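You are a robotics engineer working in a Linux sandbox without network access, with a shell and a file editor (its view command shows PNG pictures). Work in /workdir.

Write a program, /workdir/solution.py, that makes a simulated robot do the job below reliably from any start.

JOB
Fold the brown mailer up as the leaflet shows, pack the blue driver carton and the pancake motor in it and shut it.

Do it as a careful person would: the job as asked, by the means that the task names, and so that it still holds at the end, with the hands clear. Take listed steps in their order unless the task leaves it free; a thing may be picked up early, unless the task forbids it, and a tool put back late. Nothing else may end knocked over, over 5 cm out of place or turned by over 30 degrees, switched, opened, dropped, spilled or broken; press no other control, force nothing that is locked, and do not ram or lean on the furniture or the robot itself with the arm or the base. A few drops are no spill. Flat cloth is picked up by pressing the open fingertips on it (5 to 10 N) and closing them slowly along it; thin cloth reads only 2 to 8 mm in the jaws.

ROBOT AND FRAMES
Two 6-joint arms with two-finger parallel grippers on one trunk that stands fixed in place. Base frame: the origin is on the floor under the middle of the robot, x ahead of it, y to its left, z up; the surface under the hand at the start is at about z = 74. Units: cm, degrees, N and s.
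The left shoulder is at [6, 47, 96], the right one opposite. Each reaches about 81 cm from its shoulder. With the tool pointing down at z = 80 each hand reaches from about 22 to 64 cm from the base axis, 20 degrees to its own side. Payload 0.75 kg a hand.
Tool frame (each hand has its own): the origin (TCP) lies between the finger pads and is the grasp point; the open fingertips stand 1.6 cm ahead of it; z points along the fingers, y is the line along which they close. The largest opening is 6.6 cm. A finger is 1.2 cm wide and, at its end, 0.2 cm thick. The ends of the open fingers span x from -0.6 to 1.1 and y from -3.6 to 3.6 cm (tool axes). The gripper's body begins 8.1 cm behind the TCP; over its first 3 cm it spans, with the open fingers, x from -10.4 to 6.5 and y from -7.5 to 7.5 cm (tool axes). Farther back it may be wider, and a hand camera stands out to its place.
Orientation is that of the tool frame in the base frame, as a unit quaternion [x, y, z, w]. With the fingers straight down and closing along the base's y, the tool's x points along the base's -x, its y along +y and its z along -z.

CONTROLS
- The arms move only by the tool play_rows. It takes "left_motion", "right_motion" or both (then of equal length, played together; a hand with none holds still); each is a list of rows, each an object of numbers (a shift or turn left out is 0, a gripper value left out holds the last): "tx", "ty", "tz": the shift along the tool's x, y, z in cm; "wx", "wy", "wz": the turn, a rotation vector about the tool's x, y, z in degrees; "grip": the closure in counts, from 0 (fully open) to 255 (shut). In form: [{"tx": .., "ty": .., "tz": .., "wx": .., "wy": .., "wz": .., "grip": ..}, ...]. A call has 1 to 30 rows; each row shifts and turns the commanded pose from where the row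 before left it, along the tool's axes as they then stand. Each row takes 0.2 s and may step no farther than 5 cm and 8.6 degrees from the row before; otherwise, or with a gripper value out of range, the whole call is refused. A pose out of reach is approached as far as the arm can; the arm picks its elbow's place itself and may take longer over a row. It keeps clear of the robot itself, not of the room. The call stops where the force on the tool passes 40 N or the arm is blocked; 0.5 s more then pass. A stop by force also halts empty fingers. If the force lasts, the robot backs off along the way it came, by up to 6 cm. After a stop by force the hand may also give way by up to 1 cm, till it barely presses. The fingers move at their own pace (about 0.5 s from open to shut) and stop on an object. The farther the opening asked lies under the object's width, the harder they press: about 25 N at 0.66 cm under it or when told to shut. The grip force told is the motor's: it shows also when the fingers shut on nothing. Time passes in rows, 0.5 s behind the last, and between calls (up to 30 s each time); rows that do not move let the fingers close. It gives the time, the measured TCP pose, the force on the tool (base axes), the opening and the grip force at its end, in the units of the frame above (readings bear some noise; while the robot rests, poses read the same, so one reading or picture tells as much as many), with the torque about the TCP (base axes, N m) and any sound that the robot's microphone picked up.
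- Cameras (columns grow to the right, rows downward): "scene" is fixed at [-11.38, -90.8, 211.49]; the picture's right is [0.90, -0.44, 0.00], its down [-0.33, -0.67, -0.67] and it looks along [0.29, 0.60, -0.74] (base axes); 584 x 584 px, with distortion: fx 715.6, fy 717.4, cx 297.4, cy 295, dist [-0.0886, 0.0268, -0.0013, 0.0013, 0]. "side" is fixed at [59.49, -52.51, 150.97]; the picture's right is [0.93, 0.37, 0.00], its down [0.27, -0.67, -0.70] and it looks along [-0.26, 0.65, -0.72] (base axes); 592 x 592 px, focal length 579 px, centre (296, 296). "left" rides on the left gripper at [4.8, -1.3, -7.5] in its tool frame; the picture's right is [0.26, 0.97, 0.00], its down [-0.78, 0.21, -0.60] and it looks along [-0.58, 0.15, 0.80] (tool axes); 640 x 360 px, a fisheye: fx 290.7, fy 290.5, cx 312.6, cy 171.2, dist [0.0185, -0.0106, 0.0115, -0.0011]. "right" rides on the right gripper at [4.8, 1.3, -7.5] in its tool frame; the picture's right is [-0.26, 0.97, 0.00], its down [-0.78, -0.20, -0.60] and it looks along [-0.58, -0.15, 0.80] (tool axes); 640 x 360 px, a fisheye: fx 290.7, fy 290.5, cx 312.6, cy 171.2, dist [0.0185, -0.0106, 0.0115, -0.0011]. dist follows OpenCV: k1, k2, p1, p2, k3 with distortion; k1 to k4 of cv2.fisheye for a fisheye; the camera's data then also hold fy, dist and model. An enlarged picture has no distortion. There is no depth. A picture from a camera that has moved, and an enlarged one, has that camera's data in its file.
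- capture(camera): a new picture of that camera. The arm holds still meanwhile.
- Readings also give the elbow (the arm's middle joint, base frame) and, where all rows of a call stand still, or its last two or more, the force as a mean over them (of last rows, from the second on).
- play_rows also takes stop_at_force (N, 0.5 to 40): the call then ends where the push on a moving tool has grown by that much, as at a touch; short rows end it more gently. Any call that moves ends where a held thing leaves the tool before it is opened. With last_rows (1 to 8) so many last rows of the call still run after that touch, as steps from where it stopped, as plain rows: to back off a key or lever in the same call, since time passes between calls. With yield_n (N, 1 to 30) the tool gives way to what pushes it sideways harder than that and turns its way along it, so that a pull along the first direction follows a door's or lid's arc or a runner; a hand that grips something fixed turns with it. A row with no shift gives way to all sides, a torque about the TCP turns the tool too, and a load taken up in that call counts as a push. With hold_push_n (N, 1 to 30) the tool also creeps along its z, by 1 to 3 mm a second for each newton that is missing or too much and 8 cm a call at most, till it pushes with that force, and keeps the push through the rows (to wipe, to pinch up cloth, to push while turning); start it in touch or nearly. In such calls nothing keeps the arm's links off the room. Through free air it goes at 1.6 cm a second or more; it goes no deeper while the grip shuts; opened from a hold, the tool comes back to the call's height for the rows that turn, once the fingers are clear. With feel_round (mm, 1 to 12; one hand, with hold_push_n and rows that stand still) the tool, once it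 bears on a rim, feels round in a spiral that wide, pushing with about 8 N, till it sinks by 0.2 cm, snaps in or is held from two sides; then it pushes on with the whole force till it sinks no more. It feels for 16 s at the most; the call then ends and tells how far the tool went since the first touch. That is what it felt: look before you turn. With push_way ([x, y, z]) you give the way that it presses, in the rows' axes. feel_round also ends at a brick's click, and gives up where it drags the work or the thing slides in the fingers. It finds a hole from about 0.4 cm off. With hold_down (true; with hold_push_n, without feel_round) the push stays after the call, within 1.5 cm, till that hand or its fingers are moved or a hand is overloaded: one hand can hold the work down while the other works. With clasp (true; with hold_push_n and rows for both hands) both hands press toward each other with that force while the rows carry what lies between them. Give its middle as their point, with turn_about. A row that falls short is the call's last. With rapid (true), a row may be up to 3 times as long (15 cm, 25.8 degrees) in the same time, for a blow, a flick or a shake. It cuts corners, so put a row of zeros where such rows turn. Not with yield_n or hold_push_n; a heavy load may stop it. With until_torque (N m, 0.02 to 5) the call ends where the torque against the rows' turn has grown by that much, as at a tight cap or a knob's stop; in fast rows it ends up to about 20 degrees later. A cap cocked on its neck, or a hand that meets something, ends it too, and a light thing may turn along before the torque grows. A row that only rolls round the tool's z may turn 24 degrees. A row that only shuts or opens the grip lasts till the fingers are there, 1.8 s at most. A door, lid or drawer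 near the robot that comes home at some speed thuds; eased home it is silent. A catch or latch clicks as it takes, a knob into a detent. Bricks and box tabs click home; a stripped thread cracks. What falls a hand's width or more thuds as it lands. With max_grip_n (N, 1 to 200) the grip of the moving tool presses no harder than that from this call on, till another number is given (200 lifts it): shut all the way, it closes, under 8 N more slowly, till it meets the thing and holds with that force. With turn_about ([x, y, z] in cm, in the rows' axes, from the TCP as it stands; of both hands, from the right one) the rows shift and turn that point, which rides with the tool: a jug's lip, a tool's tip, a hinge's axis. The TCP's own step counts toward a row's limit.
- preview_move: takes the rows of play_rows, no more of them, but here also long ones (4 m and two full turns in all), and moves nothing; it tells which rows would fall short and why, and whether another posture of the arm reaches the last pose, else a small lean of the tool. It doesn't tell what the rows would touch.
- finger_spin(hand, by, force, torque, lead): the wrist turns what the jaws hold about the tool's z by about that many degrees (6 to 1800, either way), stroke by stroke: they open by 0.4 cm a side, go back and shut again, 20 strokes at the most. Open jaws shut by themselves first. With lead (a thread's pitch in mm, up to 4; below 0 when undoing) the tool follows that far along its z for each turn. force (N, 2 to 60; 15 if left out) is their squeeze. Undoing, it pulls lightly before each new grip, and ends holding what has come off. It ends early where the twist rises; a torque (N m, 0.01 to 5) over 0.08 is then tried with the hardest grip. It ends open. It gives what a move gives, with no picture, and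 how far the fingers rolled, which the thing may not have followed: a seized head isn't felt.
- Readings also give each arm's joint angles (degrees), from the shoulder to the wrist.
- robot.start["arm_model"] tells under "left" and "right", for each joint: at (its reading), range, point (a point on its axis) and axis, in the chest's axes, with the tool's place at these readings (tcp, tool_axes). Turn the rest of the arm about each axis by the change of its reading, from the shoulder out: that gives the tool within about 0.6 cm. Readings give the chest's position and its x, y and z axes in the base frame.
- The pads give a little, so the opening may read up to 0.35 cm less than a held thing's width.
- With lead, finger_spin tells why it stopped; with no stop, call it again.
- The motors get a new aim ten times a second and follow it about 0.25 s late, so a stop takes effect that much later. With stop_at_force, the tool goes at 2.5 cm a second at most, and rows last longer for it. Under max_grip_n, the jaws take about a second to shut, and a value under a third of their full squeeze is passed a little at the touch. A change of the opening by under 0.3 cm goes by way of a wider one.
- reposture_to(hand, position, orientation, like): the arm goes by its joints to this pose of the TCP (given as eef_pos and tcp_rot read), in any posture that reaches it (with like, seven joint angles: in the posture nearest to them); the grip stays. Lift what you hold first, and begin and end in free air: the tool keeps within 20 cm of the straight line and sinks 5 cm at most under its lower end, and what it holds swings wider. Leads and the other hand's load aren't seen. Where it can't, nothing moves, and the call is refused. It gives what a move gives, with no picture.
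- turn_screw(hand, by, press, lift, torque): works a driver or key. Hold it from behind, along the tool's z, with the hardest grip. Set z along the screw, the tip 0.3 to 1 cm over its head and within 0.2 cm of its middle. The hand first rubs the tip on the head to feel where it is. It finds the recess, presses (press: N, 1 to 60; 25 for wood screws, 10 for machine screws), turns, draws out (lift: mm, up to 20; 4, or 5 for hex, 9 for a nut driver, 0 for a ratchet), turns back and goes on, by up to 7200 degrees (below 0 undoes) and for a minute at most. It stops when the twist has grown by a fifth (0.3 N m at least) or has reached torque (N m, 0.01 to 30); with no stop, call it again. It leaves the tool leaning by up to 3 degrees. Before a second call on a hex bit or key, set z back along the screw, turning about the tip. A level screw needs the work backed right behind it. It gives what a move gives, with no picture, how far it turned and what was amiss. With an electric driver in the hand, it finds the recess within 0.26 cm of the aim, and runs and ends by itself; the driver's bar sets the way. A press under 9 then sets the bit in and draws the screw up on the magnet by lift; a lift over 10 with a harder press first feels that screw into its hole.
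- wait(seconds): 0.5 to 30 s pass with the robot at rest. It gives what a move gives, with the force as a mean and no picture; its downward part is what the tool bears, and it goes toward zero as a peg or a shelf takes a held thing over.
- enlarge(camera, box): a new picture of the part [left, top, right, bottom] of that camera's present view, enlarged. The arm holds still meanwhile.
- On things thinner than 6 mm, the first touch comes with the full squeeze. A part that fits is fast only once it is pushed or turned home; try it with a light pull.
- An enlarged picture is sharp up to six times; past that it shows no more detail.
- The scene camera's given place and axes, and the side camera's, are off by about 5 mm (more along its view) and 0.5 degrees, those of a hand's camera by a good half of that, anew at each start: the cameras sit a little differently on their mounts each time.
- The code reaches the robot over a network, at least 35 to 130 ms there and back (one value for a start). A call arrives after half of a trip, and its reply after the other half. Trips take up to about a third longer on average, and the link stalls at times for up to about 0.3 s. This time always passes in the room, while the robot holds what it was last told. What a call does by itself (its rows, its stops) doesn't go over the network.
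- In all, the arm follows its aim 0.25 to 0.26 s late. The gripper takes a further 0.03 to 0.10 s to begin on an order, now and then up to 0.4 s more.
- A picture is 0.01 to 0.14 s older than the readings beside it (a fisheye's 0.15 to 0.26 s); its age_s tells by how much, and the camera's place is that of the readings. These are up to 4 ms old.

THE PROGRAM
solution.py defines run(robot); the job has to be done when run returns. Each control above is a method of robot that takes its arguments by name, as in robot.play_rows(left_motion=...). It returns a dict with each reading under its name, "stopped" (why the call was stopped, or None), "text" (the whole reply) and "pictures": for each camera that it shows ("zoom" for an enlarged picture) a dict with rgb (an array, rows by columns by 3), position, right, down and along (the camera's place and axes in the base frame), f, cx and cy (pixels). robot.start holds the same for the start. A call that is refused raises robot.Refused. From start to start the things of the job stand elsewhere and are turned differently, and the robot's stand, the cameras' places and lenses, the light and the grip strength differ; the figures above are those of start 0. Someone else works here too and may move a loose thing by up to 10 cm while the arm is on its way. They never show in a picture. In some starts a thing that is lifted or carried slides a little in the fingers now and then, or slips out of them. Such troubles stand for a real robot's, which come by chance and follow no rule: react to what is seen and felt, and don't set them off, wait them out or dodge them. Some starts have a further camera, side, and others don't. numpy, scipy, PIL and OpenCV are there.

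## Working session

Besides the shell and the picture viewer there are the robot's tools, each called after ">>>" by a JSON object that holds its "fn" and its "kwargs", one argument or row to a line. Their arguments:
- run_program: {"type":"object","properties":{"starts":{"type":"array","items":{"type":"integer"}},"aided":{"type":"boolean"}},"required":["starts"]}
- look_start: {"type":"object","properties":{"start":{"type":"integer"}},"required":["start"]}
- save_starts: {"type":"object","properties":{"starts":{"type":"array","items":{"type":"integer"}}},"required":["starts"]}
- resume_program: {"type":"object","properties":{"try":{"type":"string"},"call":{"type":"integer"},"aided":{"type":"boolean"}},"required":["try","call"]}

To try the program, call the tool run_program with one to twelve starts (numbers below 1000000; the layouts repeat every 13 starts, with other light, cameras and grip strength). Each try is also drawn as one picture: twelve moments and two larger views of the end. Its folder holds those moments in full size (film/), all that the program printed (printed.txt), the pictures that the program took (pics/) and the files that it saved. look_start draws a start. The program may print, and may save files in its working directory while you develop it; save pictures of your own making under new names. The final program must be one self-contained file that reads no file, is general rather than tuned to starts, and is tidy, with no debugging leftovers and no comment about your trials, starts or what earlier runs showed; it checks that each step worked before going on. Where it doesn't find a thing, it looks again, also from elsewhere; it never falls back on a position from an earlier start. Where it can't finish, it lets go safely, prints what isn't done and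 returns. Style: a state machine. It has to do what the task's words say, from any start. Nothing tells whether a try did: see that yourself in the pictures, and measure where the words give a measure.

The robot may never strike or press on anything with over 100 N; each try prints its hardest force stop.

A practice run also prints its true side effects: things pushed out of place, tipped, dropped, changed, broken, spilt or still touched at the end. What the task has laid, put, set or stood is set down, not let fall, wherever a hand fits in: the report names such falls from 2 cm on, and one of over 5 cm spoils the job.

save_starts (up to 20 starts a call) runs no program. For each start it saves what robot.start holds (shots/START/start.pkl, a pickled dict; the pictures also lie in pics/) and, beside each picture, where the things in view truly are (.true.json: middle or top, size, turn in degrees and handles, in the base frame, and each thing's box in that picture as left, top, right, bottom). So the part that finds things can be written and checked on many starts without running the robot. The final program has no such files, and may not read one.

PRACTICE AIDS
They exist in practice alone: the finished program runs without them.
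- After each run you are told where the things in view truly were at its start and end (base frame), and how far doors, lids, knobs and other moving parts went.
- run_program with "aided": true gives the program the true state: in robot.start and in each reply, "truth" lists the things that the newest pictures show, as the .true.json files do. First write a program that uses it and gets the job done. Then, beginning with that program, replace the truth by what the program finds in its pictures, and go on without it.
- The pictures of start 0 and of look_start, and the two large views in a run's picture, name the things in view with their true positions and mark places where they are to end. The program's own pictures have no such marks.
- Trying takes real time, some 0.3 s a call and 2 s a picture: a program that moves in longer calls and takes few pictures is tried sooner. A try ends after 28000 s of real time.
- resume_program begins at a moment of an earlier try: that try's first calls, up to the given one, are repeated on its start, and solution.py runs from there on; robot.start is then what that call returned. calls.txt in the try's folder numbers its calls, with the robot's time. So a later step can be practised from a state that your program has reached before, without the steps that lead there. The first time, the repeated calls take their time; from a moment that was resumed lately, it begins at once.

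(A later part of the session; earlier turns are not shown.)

View /workdir/runs/095_start8/film.png

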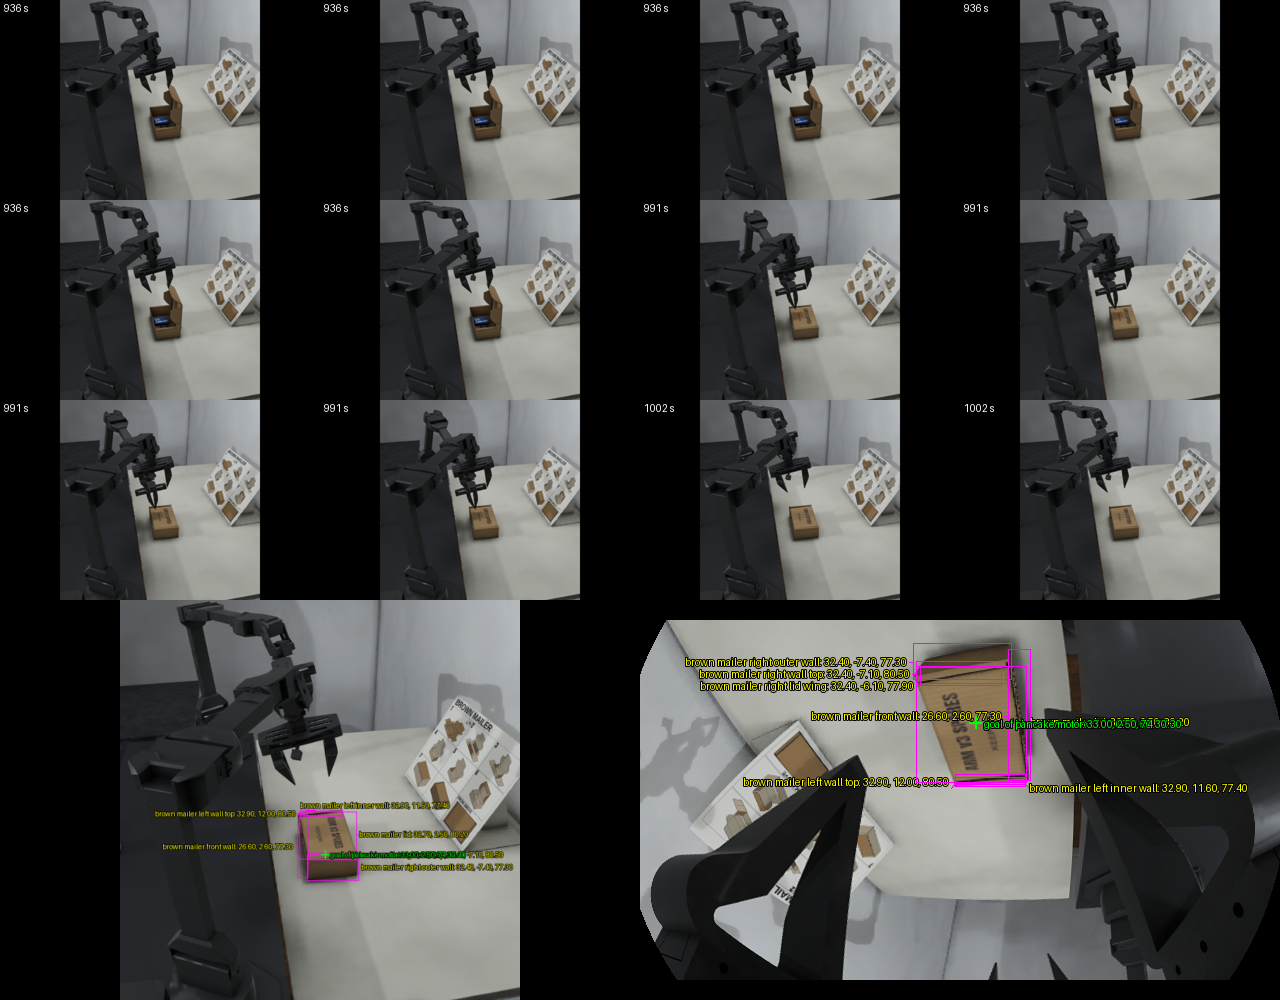

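```bash
cd /workdir && cat src/30_sight.py; cat runs/093_start11/out.txt | cut -c1-260; ls runs/093_start11 runs/093_start11/pics | head -50
```

```text
# ---------------------------------------------------------------- seeing the mailer

def ramp(x, zero, one):
    return np.clip((x - zero) / (one - zero), 0, 1)


def grid(*ranges):
    return np.stack(np.meshgrid(*ranges, indexing="ij"), -1).reshape(-1, len(ranges))


def dot(a, b):
    return (a * b).sum(-1)


def units(v):
    return v / (np.linalg.norm(v, axis=-1, keepdims=True) + 1e-9)


class View:
    """A picture, its camera, and maps that tell card from table and from what is neither, such as the robot."""

    def __init__(self, shot):
        self.shot = shot
        self.told = vec(*shot["position"]), np.column_stack([shot["right"], shot["down"], shot["along"]])
        self.eye, self.axes = self.told
        self.rgb = cv2.GaussianBlur(shot["rgb"].astype(np.float32), (0, 0), 0.8)
        red, blue = self.rgb[..., 0], self.rgb[..., 2]
        warmth = (red - blue) / (red + blue + 20)
        spots = self.project(grid(np.arange(20, 62.0), np.arange(-42, 50.0), [TABLE]))
        level = self.read(blue, spots)
        self.white = max(40, np.percentile(level[level > 0], 90)) if (level > 0).sum() > 20 else 255
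        self.warmth = warmth - (np.median(self.read(warmth, spots)[level >= self.white]) if (level >= self.white).any() else 0)
        self.card = ramp(self.warmth, 0.065, 0.115) * ramp(red / self.white, 0.12, 0.2)
        self.table = (1 - ramp(self.warmth, 0.05, 0.1)) * ramp(blue / self.white, 0.35, 0.5)
        self.tone = blue / self.white
        self.bare = self.table * ramp(self.tone, 0.56, 0.66)

    def project(self, points):
        shot = self.shot
        x, y, z = np.moveaxis((points - self.eye) @ self.axes, -1, 0)
        if shot.get("model") == "fisheye":
            r = np.hypot(x, y) + 1e-9
            angle = np.minimum(np.arctan2(r, z), 1.4)
            scale = angle * np.polyval([*shot["dist"][::-1], 1], angle ** 2) / r
            x, y = x * scale, y * scale
        else:
            x, y = x / np.maximum(z, 0.01), y / np.maximum(z, 0.01)
            if "dist" in shot:
                k1, k2, p1, p2, k3 = shot["dist"]
                r2 = np.minimum(x * x + y * y, 1.5)
                g = np.polyval([k3, k2, k1, 1], r2)
                x, y = x * g + 2 * p1 * x * y + p2 * (r2 + 2 * x * x), y * g + p1 * (r2 + 2 * y * y) + 2 * p2 * x * y
        return np.stack([shot["f"] * x + shot["cx"], shot.get("fy", shot["f"]) * y + shot["cy"]], -1)

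    @staticmethod
    def read(image, pixels):
        """The image's values at these pixels; 0 outside it."""
        flat = np.clip(pixels, -9, 9999).astype(np.float32).reshape(-1, 2)
        rows = np.resize(flat, (len(flat) // 1000 + 1, 1000, 2))
        return cv2.remap(image, rows, None, cv2.INTER_LINEAR).ravel()[:len(flat)].reshape(pixels.shape[:-1])


class Cut:
    """The flat blank as a raster of panel numbers, with points along its edges and over its faces."""

    def __init__(self):
        self.raster = np.full((500, 500), -1, np.int16)
        for k, panel in enumerate(PANELS.values()):
            cv2.fillPoly(self.raster, [np.round((panel.outline[:, ::-1] * 10 + (249.5, 149.5)) * 16).astype(np.int32)], k, shift=4)
        names = list(PANELS)
        self.parent = np.array([names.index(panel.parent or "floor") for panel in PANELS.values()])
        self.moves = np.eye(len(names), dtype=bool)
        for k in range(1, len(names)):
            self.moves[:, k] |= self.moves[:, self.parent[k]]
        rows = []
        for k, panel in enumerate(PANELS.values()):
            corners = np.c_[panel.outline, np.zeros(len(panel.outline))]
            sense = np.sign(np.cross(corners, np.roll(corners, -1, 0))[:, 2].sum())
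            for a, b in zip(corners, np.roll(corners, -1, 0)):
                count = int(np.linalg.norm(b - a) / 0.9)
                for share in (np.arange(count) + 0.5) / max(1, count):
                    point, out = a + share * (b - a), sense * np.cross(unit(b - a), UP)
                    beside = self.panel_at(point + 0.14 * out)
                    crease = k > 0 and beside == self.parent[k] and abs(out @ panel.axis) < 0.1
                    if crease or beside < 0 or self.parent[beside] != k:
                        rows.append((k, crease, *point, *out))
        rows = np.array(rows, float)
        self.owner, self.crease, self.point, self.out = rows[:, 0].astype(int), rows[:, 1] > 0, rows[:, 2:5], rows[:, 5:8]
        face = grid(np.arange(-11.6, 29, 1.3), np.arange(-22.1, 23, 1.3), [0])
        self.face = face[np.all([self.panel_at(face + (du, dv, 0)) >= 0 for du, dv in grid((-0.4, 0.4), (-0.4, 0.4))], 0)]
        self.face_owner = self.panel_at(self.face)

    def panel_at(self, points):
        return self.raster[np.clip(points[..., 0] * 10 + 150, 0, 499).astype(int), np.clip(points[..., 1] * 10 + 250, 0, 499).astype(int)]


CUT = Cut()
Edges = namedtuple("Edges", "owner point along across free dark")


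class Shape:
    """The mailer in one state, ready to be compared with pictures."""

    def __init__(self, box):
        self.R, self.t = map(np.array, zip(*box.frames().values()))
        R, k = self.R[CUT.owner], CUT.owner
        self.point = np.einsum("nij,nj->ni", R, CUT.point) + self.t[k]
        self.out, self.normal, self.parent_normal = np.einsum("nij,nj->ni", R, CUT.out), R[:, :, 2], self.R[CUT.parent[k], :, 2]
        self.along = np.cross(self.normal, self.out)
        self.keep = ~CUT.crease | (dot(self.normal, self.parent_normal) < cos(30))
        self.face = np.einsum("nij,nj->ni", self.R[CUT.face_owner], CUT.face) + self.t[CUT.face_owner]

    def hits(self, eye, points):
        """For each panel and each line of sight, how many cm before the point it goes through the panel; NaN if it doesn't."""
        start, rays = np.einsum("kji,kj->ki", self.R, eye - self.t)[:, None], (points - eye) @ self.R
        share = -start[..., 2] / (rays[..., 2] + 1e-9)
        hit = (CUT.panel_at(start + share[..., None] * rays) == np.arange(len(self.R))[:, None]) & (share > 0)
        return np.where(hit, (1 - share) * np.linalg.norm(points - eye, axis=1), np.nan)

    def edges(self, eye):
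        """The edges that an eye sees. free: against the table. dark: the cut face shows."""
        k, crease = CUT.owner[self.keep], CUT.crease[self.keep]
        point, along, out, normal, other = (a[self.keep] for a in (self.point, self.along, self.out, self.normal, self.parent_normal))
        ray = units(point - eye)
        across = units(np.cross(ray, along))
        across *= np.sign(dot(across, out) + 1e-9)[:, None]
        beyond, here = np.split(self.hits(eye, np.vstack([point + 0.3 * across, point])), 2, axis=1)
        rows = np.arange(len(k))
        here[k, rows] = beyond[k, rows] = np.nan
        fold = crease & ~np.isnan(beyond[CUT.parent[k], rows])
        here[CUT.parent[k[crease]], rows[crease]] = beyond[CUT.parent[k[crease]], rows[crease]] = np.nan
        seen = ~((beyond > 0.1) | (here > 0.1)).any(0) & (np.abs(dot(ray, along)) < 0.95)
        corner = -np.sign(dot(normal, ray))[:, None] * (normal + other) / np.maximum(0.6, 1 + dot(normal, other))[:, None]
        swell = np.where(fold, dot(corner, across), np.where(crease, 1, np.abs(dot(normal, across))))
        free, dark = ~fold & np.isnan(beyond).all(0), ~crease & (dot(out, ray) < -0.35)
        return Edges(*(a[seen] for a in (k, point + CARD / 2 * swell[:, None] * across, along, across, free, dark)))


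def match(view, edges, reach):
    """How far off each edge the picture shows one (cm), how clearly (0 to 1), whether it could show, and the cm per pixel."""
    at, across, along = (view.project(edges.point + 0.1 * way) for way in (0, edges.across, edges.along))
    across, along = 10 * (across - at), 10 * (along - at)
    pixel = 1 / np.maximum(1, np.linalg.norm(across, axis=1))
    step = np.maximum(0.7 * np.median(pixel), reach / 14) if len(pixel) else 1
    count, probe = int(reach / step) + 1, int(np.ceil(0.5 / step))
    offsets = step * np.arange(-count - probe, count + probe + 1)
    line = at[:, None] + offsets[:, None] * across[:, None]
    tone = sum(view.read(view.tone, line + share * along[:, None]) for share in (-0.22, 0, 0.22)) / 3
    card, table = view.read(view.card, line), view.read(view.table, line)
    known = np.minimum(*(np.minimum(1, card[:, i] + view.read(view.bare, line[:, i])) for i in (count, count + 2 * probe)))

    def shifted(values, by):
        return values[:, probe + by:len(offsets) - probe + by]

    rise = shifted(tone, 1) - shifted(tone, -1)
    within = np.maximum(shifted(card, -probe), shifted(card, -(probe + 1) // 2))
    contrast = np.where((edges.free | edges.dark)[:, None], rise, np.abs(rise)) / (shifted(tone, 1) + shifted(tone, -1) + 0.2)
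    valid = within * np.where(edges.free[:, None], np.maximum(shifted(table, probe), 0.4 * shifted(card, probe)), shifted(card, probe))
    offsets = offsets[probe:-probe]
    clear = np.maximum(0, contrast) * valid
    clear *= np.pad((clear[:, 1:-1] >= clear[:, :-2]) & (clear[:, 1:-1] >= clear[:, 2:]), ((0, 0), (1, 1)))
    clear = np.tanh(clear / 0.07) * np.exp(-(offsets / reach) ** 2)
    best, rows = np.clip(clear.argmax(1), 1, len(offsets) - 2), np.arange(len(at))
    a, b, c = (np.abs(rise[rows, best + i]) for i in (-1, 0, 1))
    offset = offsets[best] + step * np.clip((a - c) / np.minimum(2 * (a - 2 * b + c), -1e-6), -1, 1)
    return offset, clear[rows, best], known, pixel


def moved_by(hinges):
    """Which panels these creases move."""
    return CUT.moves[[HINGES.index(name) for name in hinges]].any(0)


def agreement(views, box):
    """For each panel: how many edge points the pictures bear out, how many they could, and how many points of card lie where none is."""
    shape, total = Shape(box), np.zeros((len(PANELS), 3))
    for view in views:
        edges = shape.edges(view.eye)
        _, clear, known, _ = match(view, edges, 0.45)
        np.add.at(total[:, :2], edges.owner, np.where(edges.free, 1.5, 1)[:, None] * np.c_[clear, np.maximum(clear, known)])
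        np.add.at(total[:, 2], CUT.face_owner, np.maximum(view.read(view.bare, view.project(shape.face)), shape.face[:, 2] < TABLE - 0.5))
    return total


def merits(views, box):
    return agreement(views, box) @ (1.2, -0.4, -1)


def locate(views, box, span, swivel, unsure=()):
    """Slide and turn the mailer over the table till its outline fits, from coarse to fine."""
    box, sure = box.copy(), ~moved_by(unsure)
    while span > 0.5:
        count = int(np.clip(span / 1.5, 4, 8))
        step = span / count
        trials = grid(*[np.linspace(-span, span, 2 * count + 1)] * 2, np.linspace(-swivel, swivel, 2 * int(np.ceil(swivel / step / 3)) + 1))
        turns, centre, shape = Rotation.from_euler("z", trials[:, 2], degrees=True).as_matrix(), box.point(0, 0, 0), Shape(box)
        votes = -0.05 * np.abs(trials / (step, step, 3 * step)).sum(1)
        for view in views:
            edges = shape.edges(view.eye)
            point, across = (a[edges.free & sure[edges.owner]][::1 + (step > 1)] for a in (edges.point, edges.across))
            sides = np.vstack([point - max(step, 0.4) * across, point + max(step, 0.4) * across]) - centre
            pixels = view.project(sides @ turns.transpose(0, 2, 1) + (centre + trials * (1, 1, 0))[:, None])
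            inside, outside = np.split(view.read(view.card - view.table, pixels), 2, axis=1)
            votes += (inside - outside).sum(1)
        box.place += trials[votes.argmax()]
        span, swivel = 1.5 * step, min(swivel, 6 * step)
    return box


def scan(views, box, name, loose):
    """The state in which this crease, and the loose ones that hang on it, fit best."""
    panel, moved = PANELS[name], moved_by([name])
    later = [other for other, hangs in zip(HINGES, moved) if hangs and other != name and other in loose]
    states = [box]
    if name in loose:
        lever = np.linalg.norm(np.cross(panel.axis, CUT.point[moved[CUT.owner]] - panel.pivot), axis=1).max()
        angles = np.sort(np.r_[box.angles[name], np.arange(*loose[name], np.degrees(0.5 / max(lever, 5)))])
        table, cost = np.array([merits(views, box.copy(**{name: a})) for a in angles]), np.abs(angles - box.angles[name]) / 12
        alone = table[:, ~moved_by(later)].sum(1) - cost
        peaks = [i for i in np.argsort(-alone) if alone[i] >= max(alone.max() - 12, alone[max(0, i - 1):i + 2].max())]
        states = [box.copy(**{name: angles[i]}) for i in {np.argmax(table.sum(1) - cost), *peaks[:2 * bool(later)]}]
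    for child in HINGES:
        if PANELS[child].parent == name and later:
            states = [scan(views, state, child, loose) for state in states]
    return likeliest(views, states, box)


def likeliest(views, states, expected):
    def score(state):
        return merits(views, state).sum() - sum(abs(state.angles[name] - expected.angles[name]) for name in HINGES) / 12

    return max(states, key=score) if len(states) > 1 else states[0]


def track(views, box, loose, span=2.5, swivel=7):
    """The mailer's state in these pictures. loose: the creases that may have moved far, with their limits."""
    unsure = [name for name in loose if name != "floor"]
    guess = max(box, locate(views, box, span, swivel, unsure), key=lambda state: merits(views, state)[~moved_by(unsure)].sum())
    doubt = {name: 3 if name in loose else 0.01 if name == "floor" else 1 for name in HINGES}
    state = refine(views, scan(views, guess, "floor", loose), doubt)
    near = {name: np.clip(state.angles[name] + vec(-12, 12), *loose[name]) for name in unsure}
    return refine(views, scan(views, state, "floor", near), doubt)


def settle(equations, doubt, reaches):
    """Robust least squares on edge offsets. equations(x, reach) gives slopes, offsets, their spreads and weights."""
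    x = np.zeros(len(doubt))
    for reach in reaches:
        slopes, offset, spread, clear = equations(x, reach)
        spread, step = np.hypot(spread, reach / 6), np.zeros(len(x))
        for _ in range(4):
            weight = clear * (clear > 0.25) / spread ** 2 / (1 + ((offset - slopes @ step) / spread) ** 2 / 2)
            information = slopes.T @ (slopes * weight[:, None]) + np.diag(doubt ** -2.0)
            step = np.linalg.solve(information, slopes.T @ (weight * offset) - x / doubt ** 2)
        x = x + step
    return x, np.linalg.inv(information)


def refine(views, box, doubt):
    """Fit the mailer's place and creases to the edges. doubt: degrees for each crease."""
    def state(x):
        return Mailer(*box.place + x[:3], {name: box.angles[name] + d for name, d in zip(HINGES, x[3:])})

    def equations(x, reach):
        shape, parts = Shape(state(x)), []
        axes = np.array([R @ panel.axis for R, panel in zip(shape.R, PANELS.values())])
        pivots = np.array([R @ panel.pivot for R, panel in zip(shape.R, PANELS.values())]) + shape.t
        for i, view in enumerate(views):
            edges = shape.edges(view.eye)
            offset, clear, _, pixel = match(view, edges, reach)
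            turning = np.radians(dot(np.cross(axes[:, None], edges.point - pivots[:, None]), edges.across)) * CUT.moves[:, edges.owner]
            slip = np.zeros((len(offset), 2 * len(views)))
            slip[:, 2 * i:2 * i + 2] = edges.across @ view.axes[:, :2]
            yawing = np.radians(np.cross(edges.point - box.point(0, 0, 0), edges.across)[:, 2])
            parts.append((np.c_[edges.across[:, :2], yawing, turning.T, slip], offset - slip @ x[3 + len(HINGES):],
                          np.hypot(0.04, 0.5 * pixel) * np.where(edges.free, 1, 2), clear))
        return map(np.concatenate, zip(*parts))

    x, _ = settle(equations, np.r_[0.5, 0.5, 2, [doubt[name] for name in HINGES], np.full(2 * len(views), 0.015)], (0.8, 0.6, 0.45, 0.35))
    return state(x)


def aim(view, box, doubt=vec(1.5, 1.5, 1.5, 4, 4, 4)):
    """Correct a camera's pose by the flat blank, which lies at box. Gives the covariance of that pose."""
    seen = locate([view], box, 7, 9)
    Q = rz(box.place[2] - seen.place[2])
    to_blank = view.eye - box.point(0, 0, 0)
    moved = box.point(0, 0, 0) + Q @ (view.eye - seen.point(0, 0, 0))
    swing = np.degrees(np.cross(unit(moved - box.point(0, 0, 0)), unit(to_blank)))
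    eye, axes, shape = view.eye, turn(swing) @ Q @ view.axes, Shape(box)

    def equations(x, reach):
        view.eye, view.axes = eye + x[:3], turn(x[3:]) @ axes
        edges = shape.edges(view.eye)
        offset, clear, _, pixel = match(view, edges, reach)
        slopes = -np.c_[edges.across, np.radians(np.cross(edges.point - view.eye, edges.across))]
        return slopes, offset, np.hypot(0.03, 0.5 * pixel), clear * edges.free

    x, covariance = settle(equations, doubt, (2, 1.5, 1, 0.7, 0.5, 0.35, 0.35))
    view.eye, view.axes = eye + x[:3], turn(x[3:]) @ axes
    return covariance


# ---------------------------------------------------------------- seeing the things to pack

Thing = namedtuple("Thing", "name hand length width")
MOTOR, CARTON = Thing("pancake motor", "right", 4.8, 4.8), Thing("driver carton", "left", 7.2, 4.6)
THICK = 1.8


def find(view, thing):
    """The thing's place and turn if the picture shows all of it lying flat, else None."""
    red, green = view.rgb[..., 0], view.rgb[..., 1]
    if thing is CARTON:
        mark = body = ramp(-view.warmth, 0.2, 0.3)
    else:
        mark = ramp((red - green) / (red + green + 20), 0.12, 0.18)
        body = np.maximum(mark, (1 - view.card) * ramp(view.tone, 0.36, 0.26))
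    step, corner = 0.125, vec(18, -48)
    pixels = view.project(grid(np.arange(corner[0], 64, step), np.arange(corner[1], 66, step), [TABLE + THICK / 2]).reshape(368, -1, 3))
    body, mark = (view.read(body, pixels) > 0.5).astype(np.uint8), view.read(mark, pixels)
    body = cv2.morphologyEx(body, cv2.MORPH_CLOSE, cv2.getStructuringElement(cv2.MORPH_ELLIPSE, (9, 9)))
    for hole in cv2.findContours(body, cv2.RETR_LIST, cv2.CHAIN_APPROX_SIMPLE)[0]:
        if cv2.contourArea(hole) * step ** 2 < 20:
            cv2.drawContours(body, [hole], -1, 1, -1)
    body = cv2.morphologyEx(body, cv2.MORPH_OPEN, cv2.getStructuringElement(cv2.MORPH_ELLIPSE, (7, 7) if thing is MOTOR else (3, 3)))
    found = []
    for contour in cv2.findContours(body, cv2.RETR_LIST, cv2.CHAIN_APPROX_SIMPLE)[0]:
        rectangle = cv2.minAreaRect(contour)
        column, row = rectangle[0]
        at = corner + step * vec(row, column)
        smear = THICK * np.linalg.norm(at - view.eye[:2]) / (view.eye[2] - TABLE)
        excess = step * np.sort(rectangle[1]) - (thing.width, thing.length)
        colour = mark[max(0, int(row) - 14):int(row) + 15, max(0, int(column) - 14):int(column) + 15].mean()
        if -0.5 < excess.min() and excess.max() < 0.6 + smear and colour > 0.01 and body[int(row), int(column)] \
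                and cv2.contourArea(contour) * step ** 2 > 0.65 * thing.width * thing.length:
            corners = cv2.boxPoints(rectangle)
            dy, dx = max(corners[1] - corners[0], corners[2] - corners[1], key=np.linalg.norm)
            found.append((colour, *at, 0 if thing is MOTOR else wrap(2 * np.degrees(np.arctan2(dy, dx))) / 2))
    return vec(*max(found)[1:]) if found else None
--- finding the mailer 1
cal [ 34.86   6.13 -20.14] [ 0.63  1.19  0.75  1.41  0.39 40.77  0.27  1.51  1.09  1.01  1.19  1.84  0.51  1.28  0.69  0.94] 
 [ 1.08  0.69 -0.02 -2.39  0.1  -0.72  0.08  0.08 -0.28  0.08  0.15 -0.   -0.01 -0.02 -0.01  0.02 -0.26  0.19  0.12 -0.39 -0.02] 
 [ 1.81  0.21 -0.11 -6.94  2.46  0.58 -0.46 -0.01  0.4  -0.02 -0.05 -0.    0.   -0.03 -0.02 -0.03  0.25 -0.17 -0.44 -0.32  0.03]
calibrate: the pictures of the blank don't agree
GAVE UP strict 31.4 67
runs/093_start11:
calls.txt
film
film.png
out.txt
pics
points.pkl
printed.txt
solution.py

runs/093_start11/pics:
000_left.json
000_left.png
000_right.json
000_right.png
000_scene.json
000_scene.png
000_side.json
000_side.png
001_scene.json
001_scene.png
003_left.json
003_left.png
004_right.json
004_right.png
007_left.json
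007_left.png
008_right.json
008_right.png
010_left.json
010_left.png
011_right.json
011_right.png
014_left.json
014_left.png
015_right.json
015_right.png
017_left.json
017_left.png
018_right.json
018_right.png
021_left.json
021_left.png
022_right.json
022_right.png
024_left.json
024_left.png
025_right.json
025_right.png
028_left.json
```

```bash
cd /workdir && for s in 3 4 8; do echo == $s; grep -A9 'rolling the' runs/093_start$s/out.txt | grep -v '^---\|astray' | cut -c1-250; done; grep -B3 -A6 'gap 0' runs/093_start1/out.txt | cut -c1-200;  grep -B3 -A6 'gap 0' runs/093_start9/out.txt | cut -c1-200
```

```text
== 3
[257 640s] up [36.42  0.29  0.79] t0 Rt=15 Ro=90 Ri=55 Rbe=90 Lfe=87 Rfe=90 F=86 Lbe=87 B=89 | l e=[ 0.14 -0.14  0.17] F=[-1  2 21] | r e=[ 0.17 -0.15  0.33] F=[ 0  0 12]
[261 652s] rolled [36.32 -0.01  0.79] t0 Rt=56 Ri=122 Ro=90 Rbe=90 Rfe=90 F=86 B=88 lid=4 Lfe=87 Lbe=87 | l e=[ 0.33 -0.11  0.1 ] F=[-2 11 18] | r e=[-0.21 -0.24 -0.55] F=[ 1 -2 -1]
   NOTE 264 heard: click, click
[264 661s] seated | l e=[ 0.07 -0.32  0.07] F=[-1  7 17] | r e=[-0.14 -0.   -0.26] F=[-4 -3 26]
[270 676s 963r] LOOK20 [36.4   0.2   0.68] d[-0.12 -0.01 -0.16] err[0.17 0.01 0.89] fit 719/822/0 F=86 B=88 Ro=90 Rt=87(-2) Ri=93(+3)
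[274 699s] pressed [-1.23  3.01  0.53] | r e=[-0.03  0.28  0.23] F=[-1  0 21]
[277 700s 988r] LOOK21 [36.44  0.29  0.66] d[ 0.04  0.09 -0.02] err[ 0.12 -0.    0.87] fit 373/420/0 F=86 B=88 Rt=86(-3) Ri=93(+3)
[280 709s] pressed [ 0.6  24.07  0.03] | l e=[0.22 0.17 0.02] F=[ 2  0 10]
--
[293 746s] up [36.62 -0.01 -2.21] t0 Lt=17 Lo=90 Li=57 Lbe=90 Ri=91 Lfe=90 Rfe=90 Ro=90 F=86 Rt=89 Rbe=90 | l e=[0.41 0.09 0.29] F=[-1  0 10] | r e=[0.24 0.06 0.21] F=[-1 -3 21]
[297 759s] rolled [36.52  0.19 -1.21] t0 Lt=59 Li=120 Lo=90 Lfe=90 Lbe=90 F=86 B=88 lid=4 Ri=91 Rfe=90 Ro=90 | l e=[-0.1   0.01 -0.49] F=[1 4 0] | r e=[0.05 0.11 0.15] F=[-1 -8 18]
   NOTE 300 heard: click, click
[300 766s] seated | l e=[-0.27 -0.31 -0.3 ] F=[ 0 -2 21] | r e=[0.03 0.16 0.14] F=[-1 -7 17]
[306 782s 1128r] LOOK23 [36.6   0.12 -0.44] d[ 0.08 -0.1  -0.86] err[0.07 0.03 0.77] fit 678/779/0 F=87 B=87 Lo=89 Lt=92 Li=94(+6)
hover pancake motor [ 46.8  -34.47   0.  ] [ 47.   -34.25   0.  ]
== 4
[233 591s] up [36.5   0.77  2.22] t0 Rt=15 Ro=91 Ri=50 Rbe=94 Rfe=94 Lfe=87 F=86 Lbe=87 B=86 | l e=[ 0.2  -0.08  0.27] F=[-1  3 23] | r e=[ 0.39 -0.05  0.34] F=[-1 -2 12]
[237 603s] rolled [36.21  0.47  3.22] t0 Rt=59 Ri=120 Ro=90 Rfe=90 Rbe=90 F=86 B=86 lid=4 Lfe=87 Lbe=87 | l e=[ 0.11 -0.18  0.19] F=[-2  9 19] | r e=[-0.07 -0.16 -0.59] F=[-1 -5  1]
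   NOTE 240 heard: click, click
[240 611s] seated | l e=[ 0.11 -0.27  0.17] F=[ 0  8 18] | r e=[-0.22  0.16 -0.31] F=[-1  0 25]
[246 627s 932r] LOOK18 [36.21  0.61  3.2 ] d[-0.06 -0.03  2.11] err[ 0.01  0.04 -0.02] fit 658/754/0 F=86 B=86 Ro=90 Rt=83 Ri=97
[250 650s] pressed [-1.16  3.1   0.41] | r e=[0.02 0.19 0.11] F=[-5 -5 19]
[253 651s 957r] LOOK19 [36.25  0.81  3.19] d[ 0.04  0.2  -0.01] err[ 0.04  0.04 -0.03] fit 332/376/0 F=87 B=86
--
[267 695s] up [36.4   0.67  2.22] t0 Lt=16 Lo=90 Li=62 Lbe=92 Ri=97 Lfe=92 Rfe=90 Ro=90 F=86 Rt=83 Rbe=90 | l e=[0.3  0.26 0.3 ] F=[-2  4 12] | r e=[0.12 0.12 0.09] F=[-3 -4 20]
[271 707s] rolled [36.3   0.77  3.22] t0 Lt=58 Li=121 Lo=90 Lfe=90 Lbe=90 F=86 B=86 lid=4 Ri=97 Rfe=90 Ro=90 | l e=[-0.01  0.24 -0.49] F=[1 5 2] | r e=[0.11 0.1  0.03] F=[ -2 -10  18]
   NOTE 274 heard: click, click
[274 714s] seated | l e=[-0.23 -0.1  -0.21] F=[-2  1 24] | r e=[0.01 0.23 0.01] F=[ 1 -5 16]
[280 730s 1093r] LOOK21 [36.2   0.7   3.38] d[-0.13 -0.03  0.23] err[-0.    0.03  0.16] fit 629/707/0 F=87 B=85 Lo=89 Lt=88(-5) Li=92(+6)
hover pancake motor [ 46.87 -34.55   0.  ] [ 47.   -34.25   0.  ]
gap 4.7
gap 4.7
== 8
[231 586s] up [36.27  0.6   1.79] t0 Rt=14 Ro=90 Ri=55 Rbe=91 Lfe=86 Rfe=91 F=87 Lbe=87 B=86 | l e=[ 0.15 -0.23  0.18] F=[ 0  3 21] | r e=[ 0.38 -0.24  0.34] F=[ 0 -2 11]
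[235 598s] rolled [36.08  0.39  2.79] t0 Rt=59 Ri=120 Ro=90 Rbe=90 Rfe=90 F=87 B=86 lid=4 Lfe=86 Lbe=87 | l e=[ 0.24 -0.09  0.08] F=[-2 10 19] | r e=[-0.15 -0.26 -0.57] F=[-1 -5  1]
   NOTE 238 heard: click, click
[238 605s] seated | l e=[ 0.24 -0.16  0.08] F=[-1  8 18] | r e=[-0.27  0.04 -0.16] F=[-2 -2 26]
[244 621s 908r] LOOK18 [35.98  0.38  1.75] d[-0.31 -0.08  0.52] err[ 0.01 -0.11 -0.03] fit 727/834/0 F=87 B=86 Ro=90 Rt=98(+15) Ri=89(-7)
[248 644s] pressed [-1.16  3.1   0.53] | r e=[0.03 0.19 0.23] F=[-2 -4 22]
[251 645s 935r] LOOK19 [36.04  0.49  1.73] d[ 0.06  0.11 -0.02] err[-0.04 -0.11 -0.05] fit 339/373/0 F=87 B=86 Rt=98(+15) Ri=89(-7)
[254 654s] pressed [ 0.27 24.04  0.03] | l e=[-0.12  0.13  0.02] F=[-5  3 10]
--
[265 689s] up [36.27  0.5   0.79] t0 Lt=15 Lo=90 Li=57 Lbe=90 Ri=96 Rfe=90 Lfe=91 Ro=90 F=87 Rt=83 Rbe=90 | l e=[0.5  0.39 0.26] F=[-1  2 13] | r e=[0.21 0.13 0.24] F=[-1 -2 22]
[269 701s] rolled [35.77  0.69 -0.21] t0 Lt=59 Li=120 Lo=90 Lfe=90 Lbe=90 F=87 B=86 lid=4 Ri=96 Rfe=90 Ro=90 | l e=[-0.05  0.35 -0.55] F=[-2  8  4] | r e=[0.03 0.24 0.17] F=[-1 -9 19]
   NOTE 272 heard: click, click
[272 708s] seated | l e=[-0.16 -0.07 -0.27] F=[ 1 -2 24] | r e=[-0.02  0.31  0.18] F=[-1 -7 18]
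[278 724s 1065r] LOOK21 [35.74  0.26  0.75] d[-0.37 -0.19 -0.71] err[-0.03 -0.13 -0.04] fit 707/830/0 F=87 B=86 Lo=90 Lt=80(-6) Li=107(+13) Rt=97(+14) Ri=89(-7)
hover pancake motor [ 46.92 -34.2    0.  ] [ 47.12 -34.25   0.  ]
gap 4.7
gap 4.7
gap 4.72
--- moving the driver carton aside 1
hover driver carton [39.81 40.71 -5.19] [40.02 40.6  -4.76]
gap 0.01
clear_table: the driver carton isn't held well
GAVE UP strict 74.1 125
inspect pancake motor [36.3  -2.59  0.  ]
--- packing the driver carton 1
hover driver carton [37.16 46.08  7.27] [37.25 46.01  7.59]
gap 0.0
pack: the driver carton isn't held well
GAVE UP strict 791.8 1182
```

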